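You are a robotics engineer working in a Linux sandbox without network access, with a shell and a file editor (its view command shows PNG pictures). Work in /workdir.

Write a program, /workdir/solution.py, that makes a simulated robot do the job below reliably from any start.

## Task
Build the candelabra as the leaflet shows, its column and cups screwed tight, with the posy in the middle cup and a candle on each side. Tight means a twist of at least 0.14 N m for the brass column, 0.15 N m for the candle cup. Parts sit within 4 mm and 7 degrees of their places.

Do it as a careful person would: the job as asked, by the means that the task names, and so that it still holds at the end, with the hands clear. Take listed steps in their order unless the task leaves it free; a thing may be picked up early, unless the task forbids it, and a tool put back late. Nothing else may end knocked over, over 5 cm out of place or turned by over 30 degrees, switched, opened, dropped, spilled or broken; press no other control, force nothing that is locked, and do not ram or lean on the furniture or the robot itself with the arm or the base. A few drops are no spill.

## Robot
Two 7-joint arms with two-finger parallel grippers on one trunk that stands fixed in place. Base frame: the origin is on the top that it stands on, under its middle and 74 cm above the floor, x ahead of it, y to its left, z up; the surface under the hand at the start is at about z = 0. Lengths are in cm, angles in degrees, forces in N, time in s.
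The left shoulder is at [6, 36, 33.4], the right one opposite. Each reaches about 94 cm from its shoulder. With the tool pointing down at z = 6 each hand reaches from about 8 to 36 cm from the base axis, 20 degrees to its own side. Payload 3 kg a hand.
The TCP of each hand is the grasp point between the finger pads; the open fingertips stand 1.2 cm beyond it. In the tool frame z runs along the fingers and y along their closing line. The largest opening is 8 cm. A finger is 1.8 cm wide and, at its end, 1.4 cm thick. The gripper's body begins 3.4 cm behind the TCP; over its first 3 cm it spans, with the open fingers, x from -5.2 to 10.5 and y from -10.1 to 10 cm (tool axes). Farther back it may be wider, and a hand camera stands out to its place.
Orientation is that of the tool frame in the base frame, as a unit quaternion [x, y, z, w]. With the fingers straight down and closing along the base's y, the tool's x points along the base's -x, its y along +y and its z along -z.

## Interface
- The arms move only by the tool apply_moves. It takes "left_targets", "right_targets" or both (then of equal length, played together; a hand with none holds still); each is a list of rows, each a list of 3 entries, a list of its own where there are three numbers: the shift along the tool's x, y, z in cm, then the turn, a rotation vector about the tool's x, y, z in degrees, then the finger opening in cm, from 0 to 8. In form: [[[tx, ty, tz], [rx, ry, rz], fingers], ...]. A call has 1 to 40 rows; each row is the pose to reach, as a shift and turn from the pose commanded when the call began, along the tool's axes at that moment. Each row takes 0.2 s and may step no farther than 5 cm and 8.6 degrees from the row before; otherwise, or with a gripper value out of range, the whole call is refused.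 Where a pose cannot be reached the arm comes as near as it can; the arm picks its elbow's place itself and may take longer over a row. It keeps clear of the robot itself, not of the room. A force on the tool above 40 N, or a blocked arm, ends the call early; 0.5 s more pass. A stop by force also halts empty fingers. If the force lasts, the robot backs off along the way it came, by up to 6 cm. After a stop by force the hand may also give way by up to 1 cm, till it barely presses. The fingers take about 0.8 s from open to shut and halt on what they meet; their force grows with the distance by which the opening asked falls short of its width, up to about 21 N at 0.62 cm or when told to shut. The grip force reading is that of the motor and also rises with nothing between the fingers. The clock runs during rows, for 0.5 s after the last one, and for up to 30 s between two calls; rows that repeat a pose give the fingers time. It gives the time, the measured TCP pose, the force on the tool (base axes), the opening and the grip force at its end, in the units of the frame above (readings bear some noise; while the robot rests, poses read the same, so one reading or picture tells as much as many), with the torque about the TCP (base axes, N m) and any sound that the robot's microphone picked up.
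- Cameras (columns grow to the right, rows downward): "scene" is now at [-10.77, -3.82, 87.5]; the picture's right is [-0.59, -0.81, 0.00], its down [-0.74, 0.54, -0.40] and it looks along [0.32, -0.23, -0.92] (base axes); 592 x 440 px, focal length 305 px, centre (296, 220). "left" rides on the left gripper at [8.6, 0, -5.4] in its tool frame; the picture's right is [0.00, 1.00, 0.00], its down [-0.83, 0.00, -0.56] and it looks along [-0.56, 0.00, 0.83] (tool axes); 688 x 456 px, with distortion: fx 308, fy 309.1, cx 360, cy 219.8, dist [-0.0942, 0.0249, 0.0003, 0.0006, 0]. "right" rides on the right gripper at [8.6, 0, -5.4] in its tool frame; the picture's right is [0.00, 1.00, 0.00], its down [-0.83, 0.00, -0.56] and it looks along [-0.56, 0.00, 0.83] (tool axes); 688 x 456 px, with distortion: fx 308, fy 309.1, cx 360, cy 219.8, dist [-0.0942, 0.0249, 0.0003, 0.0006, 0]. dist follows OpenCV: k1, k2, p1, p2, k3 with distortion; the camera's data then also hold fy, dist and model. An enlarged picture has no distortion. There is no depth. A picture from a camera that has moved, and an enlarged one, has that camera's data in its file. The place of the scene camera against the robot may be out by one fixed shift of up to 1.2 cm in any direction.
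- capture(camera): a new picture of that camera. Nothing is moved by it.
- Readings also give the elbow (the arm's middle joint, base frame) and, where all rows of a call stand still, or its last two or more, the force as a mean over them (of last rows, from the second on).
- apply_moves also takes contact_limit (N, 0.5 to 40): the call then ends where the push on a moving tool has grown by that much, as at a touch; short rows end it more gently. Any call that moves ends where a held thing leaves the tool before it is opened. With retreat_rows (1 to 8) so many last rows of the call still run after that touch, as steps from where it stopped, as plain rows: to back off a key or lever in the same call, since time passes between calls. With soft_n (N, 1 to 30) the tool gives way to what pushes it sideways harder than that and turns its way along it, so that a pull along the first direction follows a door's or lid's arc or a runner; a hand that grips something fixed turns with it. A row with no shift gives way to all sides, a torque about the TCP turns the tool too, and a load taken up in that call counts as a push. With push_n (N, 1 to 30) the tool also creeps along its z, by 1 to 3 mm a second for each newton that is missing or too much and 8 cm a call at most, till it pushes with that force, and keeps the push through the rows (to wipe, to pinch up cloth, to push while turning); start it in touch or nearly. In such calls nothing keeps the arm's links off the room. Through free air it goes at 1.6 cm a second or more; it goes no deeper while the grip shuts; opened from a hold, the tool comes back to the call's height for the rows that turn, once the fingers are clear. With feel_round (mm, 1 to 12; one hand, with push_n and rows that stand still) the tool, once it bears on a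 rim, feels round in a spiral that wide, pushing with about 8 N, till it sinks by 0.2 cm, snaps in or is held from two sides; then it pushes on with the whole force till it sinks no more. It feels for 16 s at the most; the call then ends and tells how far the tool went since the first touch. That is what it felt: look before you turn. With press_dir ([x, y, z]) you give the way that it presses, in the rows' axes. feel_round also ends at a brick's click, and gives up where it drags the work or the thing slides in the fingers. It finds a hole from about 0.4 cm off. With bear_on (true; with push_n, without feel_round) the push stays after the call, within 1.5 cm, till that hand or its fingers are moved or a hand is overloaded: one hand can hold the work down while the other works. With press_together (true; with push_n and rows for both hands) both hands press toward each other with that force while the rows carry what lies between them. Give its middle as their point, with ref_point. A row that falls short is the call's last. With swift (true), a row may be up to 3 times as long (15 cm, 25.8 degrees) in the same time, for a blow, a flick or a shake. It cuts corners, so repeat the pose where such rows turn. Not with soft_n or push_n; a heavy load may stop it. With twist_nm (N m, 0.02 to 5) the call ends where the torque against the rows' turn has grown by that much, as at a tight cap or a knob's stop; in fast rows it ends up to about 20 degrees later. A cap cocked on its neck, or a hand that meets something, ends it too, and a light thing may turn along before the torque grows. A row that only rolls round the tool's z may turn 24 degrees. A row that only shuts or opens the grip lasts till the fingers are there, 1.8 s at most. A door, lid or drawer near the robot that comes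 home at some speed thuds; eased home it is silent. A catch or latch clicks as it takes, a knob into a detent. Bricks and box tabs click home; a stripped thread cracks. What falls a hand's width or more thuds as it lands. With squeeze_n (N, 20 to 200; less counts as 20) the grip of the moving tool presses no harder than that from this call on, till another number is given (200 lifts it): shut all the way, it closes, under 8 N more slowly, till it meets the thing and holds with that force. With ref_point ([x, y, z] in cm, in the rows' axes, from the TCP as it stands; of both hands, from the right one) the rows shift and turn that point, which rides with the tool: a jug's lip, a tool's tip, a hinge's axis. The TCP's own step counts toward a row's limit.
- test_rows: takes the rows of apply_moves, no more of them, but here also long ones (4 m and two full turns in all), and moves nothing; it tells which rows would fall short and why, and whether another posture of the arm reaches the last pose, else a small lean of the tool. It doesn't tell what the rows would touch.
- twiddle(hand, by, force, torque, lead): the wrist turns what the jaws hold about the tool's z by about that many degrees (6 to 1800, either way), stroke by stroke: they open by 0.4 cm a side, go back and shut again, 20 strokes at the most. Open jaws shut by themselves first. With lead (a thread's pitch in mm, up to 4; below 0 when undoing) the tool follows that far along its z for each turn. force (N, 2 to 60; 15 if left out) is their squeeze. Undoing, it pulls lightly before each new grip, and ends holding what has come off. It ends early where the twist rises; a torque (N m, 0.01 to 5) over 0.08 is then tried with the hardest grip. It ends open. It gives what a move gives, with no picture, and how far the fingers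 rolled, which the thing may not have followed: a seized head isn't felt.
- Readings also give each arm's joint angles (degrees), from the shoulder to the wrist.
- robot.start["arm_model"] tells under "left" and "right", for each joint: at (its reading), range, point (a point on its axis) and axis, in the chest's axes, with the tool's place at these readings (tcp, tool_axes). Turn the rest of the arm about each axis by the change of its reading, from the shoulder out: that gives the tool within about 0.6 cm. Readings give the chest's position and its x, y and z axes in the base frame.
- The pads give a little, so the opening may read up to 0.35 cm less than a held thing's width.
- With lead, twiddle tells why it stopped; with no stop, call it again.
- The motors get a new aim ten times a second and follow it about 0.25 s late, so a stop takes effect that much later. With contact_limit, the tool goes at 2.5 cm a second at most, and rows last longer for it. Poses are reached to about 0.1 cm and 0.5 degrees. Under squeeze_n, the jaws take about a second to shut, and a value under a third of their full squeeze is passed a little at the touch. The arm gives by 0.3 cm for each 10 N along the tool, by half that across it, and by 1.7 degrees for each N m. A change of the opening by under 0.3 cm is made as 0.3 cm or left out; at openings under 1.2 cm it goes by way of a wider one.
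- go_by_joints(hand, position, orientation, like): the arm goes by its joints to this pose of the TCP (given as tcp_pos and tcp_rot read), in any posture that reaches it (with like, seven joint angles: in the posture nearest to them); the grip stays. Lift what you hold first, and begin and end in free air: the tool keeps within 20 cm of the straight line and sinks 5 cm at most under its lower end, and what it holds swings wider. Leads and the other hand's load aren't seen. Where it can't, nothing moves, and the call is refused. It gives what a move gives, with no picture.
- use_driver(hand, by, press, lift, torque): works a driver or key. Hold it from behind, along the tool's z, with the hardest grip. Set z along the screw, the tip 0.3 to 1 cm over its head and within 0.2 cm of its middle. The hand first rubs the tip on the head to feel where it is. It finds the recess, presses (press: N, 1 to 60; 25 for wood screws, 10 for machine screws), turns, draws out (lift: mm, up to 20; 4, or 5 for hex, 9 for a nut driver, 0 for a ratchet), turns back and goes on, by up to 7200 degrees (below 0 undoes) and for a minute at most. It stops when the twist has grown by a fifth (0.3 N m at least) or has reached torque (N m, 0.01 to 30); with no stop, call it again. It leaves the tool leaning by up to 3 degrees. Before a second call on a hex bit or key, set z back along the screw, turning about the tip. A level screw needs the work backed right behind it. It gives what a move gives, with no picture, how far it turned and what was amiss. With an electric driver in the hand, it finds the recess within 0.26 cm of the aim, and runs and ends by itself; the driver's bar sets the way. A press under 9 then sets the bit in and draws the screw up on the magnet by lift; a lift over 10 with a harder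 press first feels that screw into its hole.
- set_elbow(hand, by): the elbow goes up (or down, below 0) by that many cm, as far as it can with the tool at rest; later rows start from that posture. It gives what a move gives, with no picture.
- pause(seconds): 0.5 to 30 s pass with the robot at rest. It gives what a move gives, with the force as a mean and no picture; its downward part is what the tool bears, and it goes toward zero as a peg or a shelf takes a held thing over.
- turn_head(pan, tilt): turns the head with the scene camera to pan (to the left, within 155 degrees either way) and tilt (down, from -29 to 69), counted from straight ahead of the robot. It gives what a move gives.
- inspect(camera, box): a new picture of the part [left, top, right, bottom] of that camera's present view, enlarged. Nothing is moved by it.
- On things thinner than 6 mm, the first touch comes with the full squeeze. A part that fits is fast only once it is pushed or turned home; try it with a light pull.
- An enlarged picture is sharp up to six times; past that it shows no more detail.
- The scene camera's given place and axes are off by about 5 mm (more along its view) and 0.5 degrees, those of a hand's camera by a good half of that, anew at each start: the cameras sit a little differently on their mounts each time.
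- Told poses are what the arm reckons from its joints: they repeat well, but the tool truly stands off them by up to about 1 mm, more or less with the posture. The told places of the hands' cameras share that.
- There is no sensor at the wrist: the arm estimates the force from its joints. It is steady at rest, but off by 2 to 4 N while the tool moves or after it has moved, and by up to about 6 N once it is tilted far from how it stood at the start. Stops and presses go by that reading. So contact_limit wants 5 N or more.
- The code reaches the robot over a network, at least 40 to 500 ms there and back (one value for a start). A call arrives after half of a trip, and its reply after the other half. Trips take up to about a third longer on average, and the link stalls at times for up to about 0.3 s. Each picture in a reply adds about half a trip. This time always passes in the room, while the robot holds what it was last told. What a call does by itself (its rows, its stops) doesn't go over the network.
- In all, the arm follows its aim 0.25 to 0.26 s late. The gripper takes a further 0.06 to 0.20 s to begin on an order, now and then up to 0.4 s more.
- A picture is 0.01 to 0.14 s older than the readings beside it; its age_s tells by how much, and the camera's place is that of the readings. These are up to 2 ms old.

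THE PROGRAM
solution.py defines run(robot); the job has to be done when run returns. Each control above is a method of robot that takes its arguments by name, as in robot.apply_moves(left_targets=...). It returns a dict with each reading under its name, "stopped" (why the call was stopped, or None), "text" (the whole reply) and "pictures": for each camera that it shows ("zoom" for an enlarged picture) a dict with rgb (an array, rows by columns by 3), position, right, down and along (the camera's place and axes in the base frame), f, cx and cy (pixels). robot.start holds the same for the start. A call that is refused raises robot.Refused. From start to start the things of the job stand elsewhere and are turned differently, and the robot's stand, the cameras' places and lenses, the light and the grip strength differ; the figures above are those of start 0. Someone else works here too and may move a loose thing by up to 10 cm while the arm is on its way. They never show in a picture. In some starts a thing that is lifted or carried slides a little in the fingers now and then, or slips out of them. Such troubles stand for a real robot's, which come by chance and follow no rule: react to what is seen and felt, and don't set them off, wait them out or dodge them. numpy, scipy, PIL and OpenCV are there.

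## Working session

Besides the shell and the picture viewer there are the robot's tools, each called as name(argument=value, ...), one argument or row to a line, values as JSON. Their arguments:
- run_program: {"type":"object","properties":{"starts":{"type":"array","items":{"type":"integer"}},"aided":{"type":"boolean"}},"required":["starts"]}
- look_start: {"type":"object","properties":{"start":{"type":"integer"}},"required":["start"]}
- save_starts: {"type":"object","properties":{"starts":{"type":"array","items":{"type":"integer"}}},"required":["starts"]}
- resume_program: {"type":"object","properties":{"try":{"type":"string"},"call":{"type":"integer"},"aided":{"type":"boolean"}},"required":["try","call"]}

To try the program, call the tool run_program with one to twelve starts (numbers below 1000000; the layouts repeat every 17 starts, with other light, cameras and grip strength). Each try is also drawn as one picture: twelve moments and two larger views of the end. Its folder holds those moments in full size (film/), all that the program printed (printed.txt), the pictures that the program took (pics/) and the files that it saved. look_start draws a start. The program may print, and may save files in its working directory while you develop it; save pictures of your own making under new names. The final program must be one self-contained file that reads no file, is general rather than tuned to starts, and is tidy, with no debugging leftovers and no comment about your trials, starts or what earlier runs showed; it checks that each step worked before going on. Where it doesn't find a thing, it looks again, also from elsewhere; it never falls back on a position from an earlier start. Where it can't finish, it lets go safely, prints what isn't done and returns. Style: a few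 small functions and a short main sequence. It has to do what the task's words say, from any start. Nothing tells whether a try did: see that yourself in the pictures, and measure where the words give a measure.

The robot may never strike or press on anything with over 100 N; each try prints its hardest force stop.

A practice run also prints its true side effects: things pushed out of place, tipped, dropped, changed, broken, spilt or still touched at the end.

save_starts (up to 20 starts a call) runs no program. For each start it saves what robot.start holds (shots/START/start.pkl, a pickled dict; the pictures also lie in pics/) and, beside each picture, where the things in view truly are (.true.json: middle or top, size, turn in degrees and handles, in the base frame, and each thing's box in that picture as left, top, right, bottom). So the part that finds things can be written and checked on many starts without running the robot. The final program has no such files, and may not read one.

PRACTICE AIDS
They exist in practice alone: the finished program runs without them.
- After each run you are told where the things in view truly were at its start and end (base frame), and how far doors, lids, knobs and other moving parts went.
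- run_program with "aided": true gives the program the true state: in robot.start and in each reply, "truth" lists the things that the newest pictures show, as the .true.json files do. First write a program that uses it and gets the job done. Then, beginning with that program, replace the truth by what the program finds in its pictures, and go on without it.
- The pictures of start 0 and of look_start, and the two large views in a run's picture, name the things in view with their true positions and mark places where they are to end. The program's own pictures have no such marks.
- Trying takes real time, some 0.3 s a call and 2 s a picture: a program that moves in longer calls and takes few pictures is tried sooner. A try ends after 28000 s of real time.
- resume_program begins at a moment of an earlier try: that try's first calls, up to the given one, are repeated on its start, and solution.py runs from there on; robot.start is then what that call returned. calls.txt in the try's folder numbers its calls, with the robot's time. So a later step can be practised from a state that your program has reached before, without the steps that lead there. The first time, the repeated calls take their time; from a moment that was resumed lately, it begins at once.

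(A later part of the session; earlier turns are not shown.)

```bash
cd /workdir && dev/sh 038_start45 0 1e9 150 | grep -A22 "Setback" | grep -v astray | head -30; echo; dev/sh 038_start46 0 1e9 150 | grep -B3 -A6 "Setback" | grep -v astray | head -14; echo;  dev/sh 038_start41 0 1e9 150 | grep -B3 -A6 "Setback" | grep -v astray | head -14
```

```text
Setback: the dish does not go into its place
[ 497] survey 496.8 [('dish', 28.4, 34.9, 2.1, 0), ('dish', 21.7, 37.0, 2.2, 0), ('cup', 35.0, 26.0, 2.5, 0), ('cup', 25.8, 27.8, 2.5, 0), ('cup', 19.
[ 497] MOVE dish [35.2 33.1 2.2] right lean -15 z1.0 -> 0.0 cost 10.8 cpu 271
 >> go_by_joints heard: thud
Setback: the dish slipped from the fingers
[ 564] survey 563.7 [('dish', 36.9, -55.4, 0.6, 180), ('dish', 28.3, 35.0, 2.1, 0), ('dish', 21.7, 37.0, 2.1, 0), ('cup', 19.7, 30.7, 2.5, 0), ('cup',
[ 564] MOVE dish [28.3 35. 2.1] left lean 35 z0.9 -> 0.0 cost 7.0 cpu 289
[ 592] look dish [28.43 35.06 2.19] moved [0.1 0.04 0.05] 0.0deg q 0.99 x 0.95 err [ 0.03 -0.04 -0.01]
Setback: no way to bring a dish to its place
[ 706] survey 705.6 [('dish', 36.8, -55.5, 0.6, 180), ('dish', 21.5, 37.0, 2.1, 0), ('cup', 19.7, 30.6, 2.5, 0), ('cup', 34.9, 26.0, 2.5, 0), ('cup', 
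Setback: no way to bring a dish to its place
[ 788] survey 787.7 [('dish', 36.9, -55.3, 0.5, 180), ('dish', 21.6, 37.0, 2.1, 0), ('cup', 34.8, 26.0, 2.5, 0), ('cup', 19.7, 30.7, 2.5, 0), ('cup', 
Setback: no way to bring a dish to its place
[ 871] survey 871.0 [('dish', 36.9, -55.4, 0.5, 180), ('dish', 21.7, 36.9, 2.1, 0), ('cup', 19.6, 30.5, 2.5, 0), ('cup', 34.9, 26.0, 2.5, 0), ('cup', 
Setback: no way to bring a dish to its place
[ 950] survey 949.9 [('dish', 36.8, -55.3, 0.5, 0), ('dish', 21.7, 37.1, 2.1, 0), ('cup', 19.8, 30.5, 2.5, 0), ('cup', 34.9, 26.0, 2.5, 0), ('cup', 25
Setback: no way to bring a dish to its place
Not done: a dish is not in place; a dish is not in place; a cup is not in place; a cup is not in place; a cup is not in place; a posy is not in place;

[ 402] felt [-0.07 0.09 3.25] None
[ 424] felt [-0.3 0.42 2.1 ] row 2 (right hand): it sank and bears again, or is held from two sides
[ 452] felt [-0.28 -0.05 3.27] None
Setback: the branch does not go into its place
[ 510] survey 510.5 [('dish', 30.9, 26.9, 2.1, 0), ('dish', 23.9, 26.5, 2.2, 0), ('dish', 37.9, 27.3, 2.1, 0), ('cup', 28.5, 8.0, 1.7, 0), ('cup', 24.
[ 510] MOVE branch [ 41.1 -11.8 3.5] right lean 15 z4.3 -> 0.0 cost 10.4 cpu 156
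[ 551] felt [-0.37 0.64 3.27] None
[ 579] felt [-0.2 0.17 3.28] None
Setback: the column is not where it was seen
 >> go_by_joints heard: thud
Setback: the branch slipped from the fingers
[ 692] survey 691.9 [('dish', 30.9, 26.9, 2.1, 0), ('dish', 23.9, 26.4, 2.1, 0), ('dish', 37.9, 27.2, 2.2, 0), ('cup', 28.4, 8.1, 1.7, 0), ('cup', 38.
Setback: no branch is seen
[ 760] survey 759.7 [('dish', 30.9, 26.9, 2.1, 0), ('dish', 23.9, 26.5, 2.1, 0), ('dish', 37.9, 27.3, 2.1, 0), ('cup', 24.2, 19.7, 2.5, 0), ('cup', 28

[ 78] site [24.1 0.3] 165 stays 2.76 7 12
[ 78] MOVE column [11.1 -2.6 1.4] left lean 99 z2.9 -> ('station', array([ 38.5, -17.2, 2.4])) cost -1.8 cpu 139
[ 123] look column [11.22 -2.32 1.4 ] moved [ 0.12 0.24 -0.02] 0.2deg q 0.91 x 0.89 err [-0.08 -0.02 0. ]
Setback: the column slipped from the fingers
[ 200] survey 199.8 [('branch', 31.0, 13.8, 3.5, 0), ('dish', 38.5, 30.7, 2.1, 0), ('dish', 31.9, 33.0, 2.1, 0), ('dish', 25.3, 35.7, 2.1, 0), ('cup',
Setback: no column is seen
[ 288] survey 288.0 [('branch', 31.0, 13.9, 3.5, 0), ('dish', 38.5, 30.6, 2.1, 0), ('dish', 32.0, 33.0, 2.1, 0), ('dish', 25.4, 35.6, 2.1, 0), ('cup',
Setback: no column is seen
[ 374] survey 374.3 [('branch', 30.9, 13.9, 3.5, 0), ('dish', 32.0, 33.0, 2.2, 0), ('dish', 38.5, 30.6, 2.1, 0), ('dish', 25.4, 35.6, 2.1, 0), ('cup',
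Setback: no column is seen
[ 462] survey 462.2 [('branch', 30.9, 13.9, 3.5, 0), ('dish', 38.4, 30.6, 2.1, 0), ('dish', 31.9, 33.0, 2.1, 0), ('dish', 25.4, 35.7, 2.2, 0), ('cup',
Setback: no column is seen
[ 551] survey 551.0 [('branch', 30.9, 14.0, 3.5, 0), ('dish', 32.0, 33.1, 2.1, 0), ('dish', 38.5, 30.6, 2.1, 0), ('dish', 25.4, 35.7, 2.1, 0), ('cup',
Setback: no column is seen
```

```bash
cd /workdir && ls && cat dev/mk.sh && wc -l src/*
```

```text
build
dev
final.py
pics
py
runs
shots
solution.py
src
start0
#!/bin/bash
# solution.py = dev build (self-contained, with traces); optional extra file appended
cd /workdir; ./build; cat dev/core.py $1 > solution.py
    97 src/a_geom.py
   118 src/b_shapes.py
    97 src/c_arm.py
   266 src/d_see.py
   150 src/e_move.py
   236 src/f_plan.py
    49 src/g_look.py
   178 src/h_find.py
   107 src/i_scene.py
   446 src/j_grips.py
   395 src/k_work.py
    93 src/z_main.py
  2232 total
```

```bash
cd /workdir && cat src/j_grips.py
```

```text
# ---------------------------------------------------------------- choosing grips, ways and the site

@dataclass(eq=False)
class Grip:
    pads: np.ndarray  # the tool's pose in the part's frame, were it not drawn back
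    back: float
    width: float
    cost: float = 0.0
    fits: bool = False  # whether the part can be put in its place with it

    @property
    def pose(self):
        return self.pads @ shift(z=-self.back)


def grips(z, width, leans, back=0.0, cost=0.0, fits=False, spin=0, blind=0.0):
    """Grips across the part's axis at the height z, with the fingers leaning either way from that axis.

    blind: the cost of having the camera above the part, from where its lower end is hidden.
    """
    return [Grip(shift(z=z) @ tool_down(spin, lean), back, width, cost + back + abs(lean) / 90 + blind * (lean > 0), fits)
            for lean in sorted({*leans, *np.negative(leans)})]


GRIPS = {
    FOOT: grips(3.25, 3.0, [0, 10], fits=True) + grips(3.5, 3.0, [22], 0, 1.5, True),
    COLUMN: grips(6.0, 2.6, [0], fits=True) + grips(5.9, 2.6, [20, 60, 75, 90, 110], 0.2)
    + grips(5.9, 2.6, [42, 52], 0.5) + grips(4.7, 2.6, [55, 120], 0.4, 1.0) + grips(2.8, 2.6, [65, 90, 120], 0.4, 1.0)
    + grips(0.7, 3.0, [132], 0.5, 5.0),
    BRANCH: grips(4.3, 1.8, [0, 15], fits=True) + grips(5.95, 2.4, [0, 20, 50, 65, 80, 95], 0.5, 0.5, True, 90)
    + grips(2.5, 2.5, [60, 75, 90, 105, 120], 0.2, 1.0, spin=90),
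    DISH: grips(1.0, 5.2, [0, 15], fits=True) + grips(0.9, 5.2, [0, 25, 35, 45], 0.55, 0.3, True)
    + grips(0.6, 5.2, [135, 145], 0.6),
    CUP: grips(2.5, 2.9, [0], fits=True) + grips(2.3, 2.9, [15, 70, 90, 110], 0.2)
    + grips(2.3, 2.9, [30, 42, 52], 0.55) + grips(1.9, 2.9, [135, 160], 0.5),
    CANDLE: grips(9.5, 2.1, [0, 20], 0, 0.4, True, blind=4) + grips(8.4, 2.1, [42], fits=True, blind=4)
    + grips(7.5, 2.1, [60, 75, 90, 110], 0.4, 0.3, True, blind=1),
    POSY: grips(3.9, 2.1, [62, 75, 85, 95], 0.4, fits=True, blind=4) + grips(3.5, 2.1, [52, 115], 0.55, 1.0, blind=3),
}
ENDWISE = {shape: [Grip(shift(z=shape.height / 2) @ turn('x', 90), 0.3, shape.height, 2.0)] for shape in (COLUMN, CUP)}
STEADYING = grips(2.4, 2.9, [45, 60, 75, 90], 0.3)  # round an outer cup
ROLLS = {COLUMN: 45, DISH: 30, CUP: 45}  # how far a part is turned either way over its place
ENTRIES = {FOOT: 0.0, COLUMN: 0.8, BRANCH: PEG, DISH: 0.95, CUP: 0.7, CANDLE: 2.4, POSY: 2.4}  # how deep they go on
ALONG = turn('z', np.r_[-30:31:15, 150:211:15])  # headings in which the fingers close across the branch
HOVER, RISE, SPARE = 6.0, 3.1, 1.2
BY_TOUCH = 0.55  # the last of the way down to the bare top


def keys_for(scene, grips):
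    return list(itertools.product(scene.rig.arms, grips))


def spun(thing):
    """The poses in which the thing looks as it does now."""
    return thing.pose @ turn('z', HEADINGS if thing.shape.round else [0, 180])


def round_grips(tools, rise):
    """The poses that go with each grip: itself, half drawn back, drawn back and raised."""
    return [tools, tools @ shift(z=-HOVER / 2), tools @ shift(z=-HOVER), shift(z=rise) @ tools]


def ways(keys, poses, obstacles, rise, roll=0, other=None):
    """How a part can be taken from one of the poses or left there: {(arm, grip): Plan} for the keys that work.

    roll: how far the part has to turn either way. other: the other arm's posture, if it is not at rest.
    """
    found = {}
    for arm, width in dict.fromkeys((arm, grip.width) for arm, grip in keys):
        some = [grip for user, grip in keys if user is arm and grip.width == width]
        parts, held = np.tile(poses, (len(some), 1, 1)), np.repeat([grip.pose for grip in some], len(poses), 0)
        path = round_grips(parts @ held, rise)
        path += [parts @ turn('z', share * roll) @ held for share in (0.5, 1, 0.5, 0, -0.5, -1) if roll]
        posture = rest_posture(arm.other, poses[0, :3, 3]) if other is None else other
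        costs = 4 * abs(path[0][:, 2, 1]) + 1.5 * (abs(parts[:, 2, 2] - 0.97) < 0.02)
        plans = Space(arm, obstacles, width + SPARE, other=posture).plans(
            np.stack(path, 1), costs, np.arange(len(parts)) // len(poses))
        found.update({(arm, some[group]): plan for group, plan in plans.items()})
    return found


def rise_of(thing):
    """How far a loose thing has to be lifted to come free of its stand."""
    return 2.8 if thing.shape in (BRANCH, CANDLE) and thing.tilt < 30 and thing.pose[2, 3] > 0.4 else 0.7


def plain_ways(scene, thing, table=GRIPS):
    """The ways to take a loose thing with the grips of the table."""
    return ways(keys_for(scene, table.get(thing.shape, [])), spun(thing), scene.obstacles(), rise_of(thing))


def fingertip_ways(scene, thing, arm, skew):
    """Fingertip grips, varied at random toward the most room. They meet the thing askew by up to so many degrees."""
    some, back = GRIPS[thing.shape], 0.65
    space = Space(arm, scene.obstacles(), max(grip.width for grip in some) + 0.7 + skew / 13, margin=-0.06,
                  other=rest_posture(arm.other, thing.middle))
    which, u = np.repeat(np.arange(len(some)), 100), RANDOM.uniform(-1, 1, (100 * len(some), 4))
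    for spread in (0.4, 0.25, 0.15, 0.08, 0.04):
        spin = 200 * u[:, 0] if thing.shape.round else 180 * (u[:, 0] > 0)
        pads = np.array([grip.pads for grip in some])[which] @ turn('y', 12 * u[:, 1]) @ shift(0.25 * u[:, 2])
        tools = thing.pose @ turn('z', spin) @ pads
        tools[:, :3, :3] = (turn('z', skew * u[:, 3]) @ tools)[:, :3, :3]
        options = np.stack(round_grips(tools @ shift(z=-back), rise_of(thing)), 1)
        ease = space.hand_ease(options[:, 0])
        ease[ease > 0] = space.hand_ease(options[ease > 0]).min(1)
        best = least(-ease, which, 5)
        groups, which, u = which[best], np.repeat(which[best], 8), np.repeat(u[best], 8, 0)
        u = (u + RANDOM.normal(0, spread, u.shape) * [0.15, 1, 1, 1] * (np.arange(len(u)) % 8 > 0)[:, None]).clip(-1, 1)
    return {(arm, Grip(pads[best[plan.option]], back, some[group].width, some[group].cost)): plan
            for group, plan in space.plans(options[best], 0.0, groups).items()}


def tight_ways(scene, thing):
    """The ways to take a loose thing that has little room round it: by its ends, or with the fingertips."""
    found = plain_ways(scene, thing, ENDWISE)
    for skew in (0, 15, 30) if 45 < thing.tilt < 135 else (0,) * (thing.shape is not FOOT):
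        found = found or {key: plan for arm in scene.rig.arms
                          for key, plan in fingertip_ways(scene, thing, arm, skew).items()}
    return found


def ways_in(scene, step, obstacles):
    """The ways to put a part in its place. For the middle cup, the other hand has to steady the branch."""
    shape, place = step[0], scene.place(step)
    keys = keys_for(scene, [grip for grip in GRIPS[shape] if grip.fits])
    poses, rise = spun(place), RISE + ENTRIES[shape]
    if step != (CUP, MIDDLE):
        best = ways(keys, place.pose @ ALONG, obstacles, rise, ROLLS[CUP]) if shape is CUP else {}
        for plan in best.values():
            plan.cost -= 3
        return {**ways(keys, poses, obstacles, rise, ROLLS.get(shape, 0)), **best}
    found, spins = {}, turn('z', np.r_[-45:46:15, 135:226:15])
    for cup in (scene.place((CUP, LEFT)), scene.place((CUP, RIGHT))):
        for (helper, _), hold in ways(keys_for(scene, STEADYING), cup.pose @ spins, obstacles, 0.5).items():
            mine = [key for key in keys if key[0] is helper.other]
            for key, plan in ways(mine, poses, obstacles, rise, ROLLS[CUP], other=hold.joints[0]).items():
                plan.cost, plan.steadying = plan.cost + hold.cost, (cup, hold)
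                found[key] = min(plan, found.get(key, plan), key=lambda p: p.cost)
    return found


def open_spots(obstacles, count):
    """Spots on the bare top with the most room round them."""
    spots = lattice(np.arange(10, 44, 1.5), np.arange(-66, 66, 1.5))
    low = cKDTree(obstacles[:, :2]).query(spots)[0]
    tall = cKDTree(obstacles[obstacles[:, 2] > 5, :2]).query(spots)[0]
    score = np.minimum(low, 8) + 0.5 * np.minimum(tall, norm(abs(spots) - [6, 36]) - 10).clip(None, 14)
    score -= 0.03 * norm(spots - [26, 0])
    for _ in range(count):
        spot = spots[np.argmax(score)]
        score[norm(spots - spot) < 8] = -np.inf
        yield spot


def stations(shape, obstacles, upright):
    """Places where the shape can be put down for a new grip, each as the poses that lead to the same rest."""
    tree = cKDTree(obstacles[:, :2])
    for spot in open_spots(obstacles, 6):
        if upright:
            slants = [turn('y', slant) for slant in ((0, 12, -12) if shape is CUP else (0,))]
            options = [np.vstack([shift(*spot) @ turn('z', HEADINGS) @ slant @ shape.rested(0) for slant in slants])]
        else:
            laid = [Thing(shape, shift(*spot) @ turn('z', way) @ shape.rested(shape.lying)) for way in range(0, 360, 45)]
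            options = map(spun, laid)
        for poses in options:
            if tree.query(carry(poses[0], shape.cloud[::3])[:, :2])[0].min() > 1.0:
                yield shift(z=BY_TOUCH) @ poses


@dataclass(eq=False)
class Move:
    cost: float
    thing: Thing
    arm: Arm
    grip: Grip  # none if the thing is only pushed
    take: Plan
    leave: Plan
    step: tuple = None  # none if the thing is only put down for a new grip

    @property
    def outcome(self):
        """The thing as a push or a putting down leaves it."""
        shape = self.thing.shape
        if not self.grip:
            way = (self.take.poses[0] - self.take.poses[1])[:3, 3]
            return Thing(shape, shift(*way - 0.9 * unit(way)) @ self.thing.pose)
        thing = Thing(shape, shift(z=-BY_TOUCH) @ self.leave.poses[0] @ inv(self.grip.pose))
        return Thing(shape, shift(*thing.middle[:2])) if thing.tilt < 20 else thing


def moves(thing, here, there, step=None):
    """The moves between two places, given the ways at each."""
    return [Move(plan.cost + there[key].cost + key[1].cost, thing, *key, plan, there[key], step)
            for key, plan in here.items() if key in there]


def cheapest(options):
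    return min(options, key=lambda option: option.cost)


def regrip(scene, thing, here, there):
    """A move to a station from which the thing can go to its place, or else to one with more ways than it has."""
    shape, obstacles, found, roomy = thing.shape, scene.obstacles(thing), [], []
    for upright in [True] * (shape in (COLUMN, CUP, DISH)) + [False] * (shape is not FOOT):
        for poses in stations(shape, obstacles, upright):
            first = moves(thing, here, ways(list(here), poses, obstacles, 2.0))
            onward = ways(keys_for(scene, GRIPS[shape]), shift(z=-BY_TOUCH) @ poses, obstacles, 1.0) if first else {}
            if moves(thing, onward, there):
                found.append(cheapest(first))
                found[-1].cost += cheapest(moves(thing, onward, there)).cost
            elif first and not upright:
                roomy.append(cheapest(first))
                roomy[-1].cost -= 0.3 * len(onward)
            if len(found) > 2 or len(roomy) > 12:
                break
        if found:
            return found
    return roomy


def shoves(scene, thing):
    """Moves that push a thing with the shut fingertips to where it can be gripped. Lying things go lengthwise."""
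    others, low = scene.obstacles(thing), thing.cloud[:, 2].min()
    fars, veer = [((2.5, 4.0), 0), ((3.5, 6.0), 20), ((3.5, 6.0), -20)][scene.paring]
    headings = veer + (bearing(thing.pose[:3, 2]) + np.array([0, 180]) if 45 < thing.tilt < 135 else HEADINGS[::3])
    aside, up, heading, lean = lattice([-0.7, 0, 0.7], [0, 0.7], HEADINGS, [-35, -18, 0, 18, 35, 54]).T
    tree, found = cKDTree(others[others[:, 2] > low + 0.2]), []
    for far, line in itertools.product(fars, turn('z', headings)):
        way = line[:3, 0]
        moved, rear = Thing(thing.shape, shift(*far * way) @ thing.pose), ((thing.cloud - thing.middle) @ way).min()
        tips = shift(*thing.middle[:2], low + 1.4) @ line @ shift(rear, aside, up) @ tool_down(heading, lean) @ shift(z=-0.9)
        options = np.stack([shift(*(far - 1.1) * way) @ tips, *round_grips(shift(*-2.0 * way) @ tips, 0)[:3]], 1)
        for arm in scene.rig.arms if tree.query(moved.cloud)[0].min() > 0.3 else ():
            posture = rest_posture(arm.other, thing.middle)
            meets = Space(arm, thing.cloud, 0.0, other=posture).hand_ease(options[:, 1:]).min(1) < 1
            plans = Space(arm, others, 0.0, other=posture).plans(options, 2 * (abs(aside) + up) + 99 * meets)
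            after = replace(scene, loose=[moved if other is thing else other for other in scene.loose])
            if plans and not meets[plans[0].option]:
                easy = bool(plain_ways(after, moved))
                if easy or tight_ways(after, moved):
                    found.append(Move(plans[0].cost - far - 6 * easy, thing, arm, None, plans[0], None))
    return found


def reachable(scene, move, patience):
    """Whether there are routes from the arm's rest to the thing, back with it, and on to where it is left."""
    arm, thing, take, leave = move.arm, move.thing, move.take, move.leave
    home, other = rest_posture(arm), rest_posture(arm.other, thing.middle)
    legs = [(Space(arm, scene.obstacles(), take.opening, 0.1, other), home, take.joints[2])]
    if move.grip:
        loaded = functools.partial(Space, arm, scene.obstacles(thing), move.grip.width, 0.1,
                                   load=Thing(thing.shape, inv(move.grip.pose)))
        later = leave.steadying[1].joints[0] if leave.steadying else rest_posture(arm.other, leave.poses[3, :3, 3])
        legs += [(loaded(other), take.joints[3], home), (loaded(later), home, leave.joints[3])]
    return all(space.route(start, goal, patience) for space, start, goal in legs[2 * bool(scene.held):])


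def asides(scene, thing, here):
    """Moves that put the thing anywhere on the bare top, given the ways to take it."""
    obstacles = scene.obstacles()
    places = (poses for upright in (True, False) for poses in stations(thing.shape, obstacles, upright))
    options = (moves(thing, here, ways(list(here), poses, obstacles, 2.0)) for poses in places if here)
    return next(filter(None, options), [])


def lay_aside(scene):
    """A move that empties the hand."""
    held = scene.held
    for move in asides(scene, held.thing, {(held.arm, held.grip): held.take}):
        return move
    raise Failed(f'no room for the {held.thing.shape.name}')


def clearings(scene, thing):
    """Lists of moves that take a neighbour away, so that the thing can be gripped."""
    for other in sorted(scene.loose, key=lambda other: norm(other.middle - thing.middle))[1:4]:
        freed = replace(scene, loose=[each for each in scene.loose if each is not other])
        if norm(other.middle - thing.middle) < 15 and (plain_ways(freed, thing) or tight_ways(freed, thing)):
            yield asides(scene, other, plain_ways(scene, other))


def forfeit(scene, arm, plan):
    """The added cost of a way that is like those that have failed."""
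    return sum((miss.arm is arm) * (1.5 + 3 * (norm(between(miss.take.poses[0], plan.poses[0])[3:]) < 20))
               for miss in scene.misses)


def carries(scene, step, heres, there):
    """Lists of moves toward the step, given the ways to take each thing: straight to the place, or else by a new grip."""
    for (arm, _), plan in itertools.chain(*(here.items() for here in heres.values())):
        plan.cost += forfeit(scene, arm, plan)
    yield [move for thing, here in heres.items() for move in moves(thing, here, there, step)]
    for thing, here in heres.items():
        for arm in sorted({arm for arm, _ in here}, key=lambda arm: min(here[key].cost for key in here if key[0] is arm)):
            yield regrip(scene, thing, {key: plan for key, plan in here.items() if key[0] is arm}, there)


def choices(scene, step):
    """Lists of moves toward the step, the plainest first. A thing that can't be gripped is pushed, or else freed."""
    held = scene.held
    things = [thing for thing in ([held.thing] if held else scene.loose) if thing.shape is step[0]]
    there = things and ways_in(scene, step, scene.obstacles(things[0] if len(things) == 1 else None))
    if not there:
        return
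    failed = [(miss.arm, miss.grip) for miss in scene.misses]
    there = {key: plan for key, plan in there.items() if failed.count(key) < 2} or there
    if held:
        yield from carries(scene, step, {held.thing: {(held.arm, held.grip): held.take}}, there)
        return
    yield from carries(scene, step, {thing: plain_ways(scene, thing) for thing in things}, there)
    tight = carries(scene, step, {thing: tight_ways(scene, thing) for thing in things}, there)
    pushes = (shoves(scene, thing) for thing in things)
    yield from itertools.chain(pushes, tight) if len(scene.misses) > 1 else itertools.chain(tight, pushes)
    for thing in things:
        yield from clearings(scene, thing)


def next_steps(scene):
    """The steps that may come next, the best first. The candles go before the posy where they stand in its way."""
    if scene.due[0][0] is not POSY:
        return scene.due[:1]
    alone = replace(scene, loose=[thing for thing in scene.loose if thing.shape is POSY])
    hindered = any(plain_ways(alone, posy) and not plain_ways(scene, posy) for posy in alone.loose)
    return scene.due[:2][::-1 if hindered else 1]


def next_move(scene, patience=500):
    """The best move toward the next step."""
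    for scene.paring in range(3):
        for options in (options for step in next_steps(scene) for options in choices(scene, step)):
            for move in sorted(options, key=lambda move: move.cost)[:4]:
                if reachable(scene, move, patience):
                    return move
    if scene.held:
        return lay_aside(scene)
    shape = scene.due[0][0]
    seen = any(thing.shape is shape for thing in scene.loose)
    raise Failed(f'no way to bring a {shape.name} to its place' if seen else f'no {shape.name} is seen')


def promising_sites(scene, foot):
    """Places and headings for the candelabra, the roomiest first; the foot is best left where it stands."""
    obstacles = scene.obstacles(foot)
    spots = lattice(np.arange(10, 44, 1.5), np.arange(-48, 48, 1.5))
    spots = spots[norm(spots) > 14]
    bare = (cKDTree(obstacles[obstacles[:, 2] < 5, :2]).query(spots)[0] > 6.2) & (norm(spots - foot.middle[:2]) > 3)
    spots = np.vstack([foot.middle[:2], spots[bare]])
    sites = np.array([shift(*spot) @ turn('z', HEADINGS[:12]) for spot in spots]).reshape(-1, 4, 4)
    studs = carry(sites, np.array([(x, 0, 0) for x in (MIDDLE, LEFT, RIGHT)]))[..., :2]
    tall = np.minimum(cKDTree(np.vstack([obstacles[obstacles[:, 2] > 16, :2], [(-1.5, 0)]])).query(studs)[0],
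                      norm(abs(studs) - [6, 36]) - 16)
    score = tall.min(1).clip(None, 13) + 0.15 * tall.clip(None, 22).sum(1) + 3 * (np.arange(len(sites)) < 12)
    for thing in scene.loose:
        if thing.shape not in (FOOT, COLUMN, BRANCH):
            score += 0.3 * norm(studs - thing.middle[:2]).min(1).clip(None, 15)
    for _ in range(80):
        best = np.argmax(score)
        yield sites[best]
        apart = np.minimum(norm(studs - studs[best]).max(1), norm(studs - studs[best, [0, 2, 1]]).max(1))
        score -= 1.5 * (apart < 7) + 100 * (apart < 3.5)


def screwing_cost(scene, site):
    """How awkward it is to screw the cups on at the site; infinite if it can't be done."""
    cost = 0.0
    for step in [(CUP, MIDDLE), (CUP, RIGHT), (CUP, LEFT)]:
        trial = replace(scene, site=site, loose=[], built=STEPS[:STEPS.index(step)])
        plans = ways_in(trial, step, trial.obstacles()).values() if cost < np.inf else []
        cost += min((plan.cost for plan in plans), default=np.inf)
    return cost


def rehearse(scene, goal):
    """How many steps, up to the goal, can be planned from the scene on, with moves that are easy to find."""
    scene, detours = replace(scene), 0
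    if scene.held:
        spot = next(open_spots(scene.obstacles(), 1))
        scene.loose, scene.held = [*scene.loose, Thing(scene.held.thing.shape, shift(*spot))], None
    while len(scene.built) < goal and detours < 4:
        try:
            move = next_move(scene, patience=150)
        except Failed as why:
            trace('   rehearsal:', why)
            break
        scene.loose = [thing for thing in scene.loose if thing is not move.thing] + [move.outcome] * (not move.step)
        scene.built, detours = ([*scene.built, move.step], 0) if move.step else (scene.built, detours + 1)
    return len(scene.built)


def choose_site(scene, shaky=False):
    """Settle where the candelabra is built: at the handiest site where all steps can be planned.

    A foot that is shaky, or that does not stand flat on the top, is not left where it is.
    """
    foot = next((thing for thing in scene.loose if thing.shape is FOOT), None)
    if foot is None:
        raise Failed('no foot is seen')
    rated, tried, shaky = [], [], shaky or foot.tilt > 4 or foot.pose[2, 3] > 0.4
    for rank, site in enumerate(promising_sites(scene, foot)):
        stays = norm(site[:2, 3] - foot.middle[:2]) < 0.1
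        if not (stays and shaky):
            rated.append((screwing_cost(scene, site) - 2 * stays + 0.1 * rank, stays, site))
        if sum(cost < np.inf for cost, *_ in rated) == 7:
            break
    for cost, stays, site in sorted(rated, key=lambda entry: entry[0])[:3]:
        loose = [thing for thing in scene.loose if not (stays and thing is foot)]
        trial = replace(scene, site=site, loose=loose, built=STEPS[:int(stays)])
        tried.append((rehearse(trial, len(STEPS)), -len(tried), trial))
        trace('site', site[:2, 3].round(1), round(bearing(site[:, 0])), 'stays' * int(stays), cost, len(rated), tried[-1][0])
        if tried[-1][0] == len(STEPS):
            break
    best = max(tried)[2]
    scene.site, scene.loose, scene.built = best.site, best.loose, best.built


def turned(scene, degrees):
    return replace(scene, site=scene.site @ turn('z', degrees))


def lead(scene, degrees):
    """The best way to lead the branch round by an outer cup: (arm, cup, plan), or None."""
    fixed, found = replace(scene, built=STEPS[:2]).obstacles(), []
    for arm, cup in itertools.product(scene.rig.arms, [scene.place(step) for step in scene.built if step in STEPS[6:8]]):
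        tools = np.vstack([cup.pose @ ALONG @ grip.pose for grip in [GRIPS[CUP][0], *STEADYING]])
        arc = [about(scene.site, share * degrees) @ tools for share in (0, 0.33, 0.67, 1)]
        options = np.stack([*round_grips(tools, 0.5), *arc, arc[-1] @ shift(z=-HOVER)], 1)
        space = functools.partial(Space, arm, opening=STEADYING[0].width + SPARE, other=rest_posture(arm.other, cup.middle))
        free = space(scene.obstacles()).hand_ease(options[:, :3]).min(1) >= 1
        found += [(arm, cup, plan) for plan in space(fixed).plans(options[free]).values()]
    return min(found, key=lambda way: way[2].cost, default=None)


def better_turn(scene):
    """By how many degrees the branch has to be turned, if at all, so that the next step can be planned."""
    def cost(degrees):
        trial = turned(scene, degrees)
        choice = len(ways_in(trial, scene.due[0], trial.obstacles()))
        return screwing_cost(scene, trial.site) - 0.3 * choice + abs(degrees) / 60

    goal = len(scene.built) + 1
    if rehearse(scene, goal) == goal:
        return 0
    turns = [degrees for degrees in range(-75, 91, 15) if degrees and (goal == 3 or lead(scene, degrees))]
    return next((degrees for degrees in sorted(turns, key=cost)[:3] if rehearse(turned(scene, degrees), goal) == goal), 0)
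```

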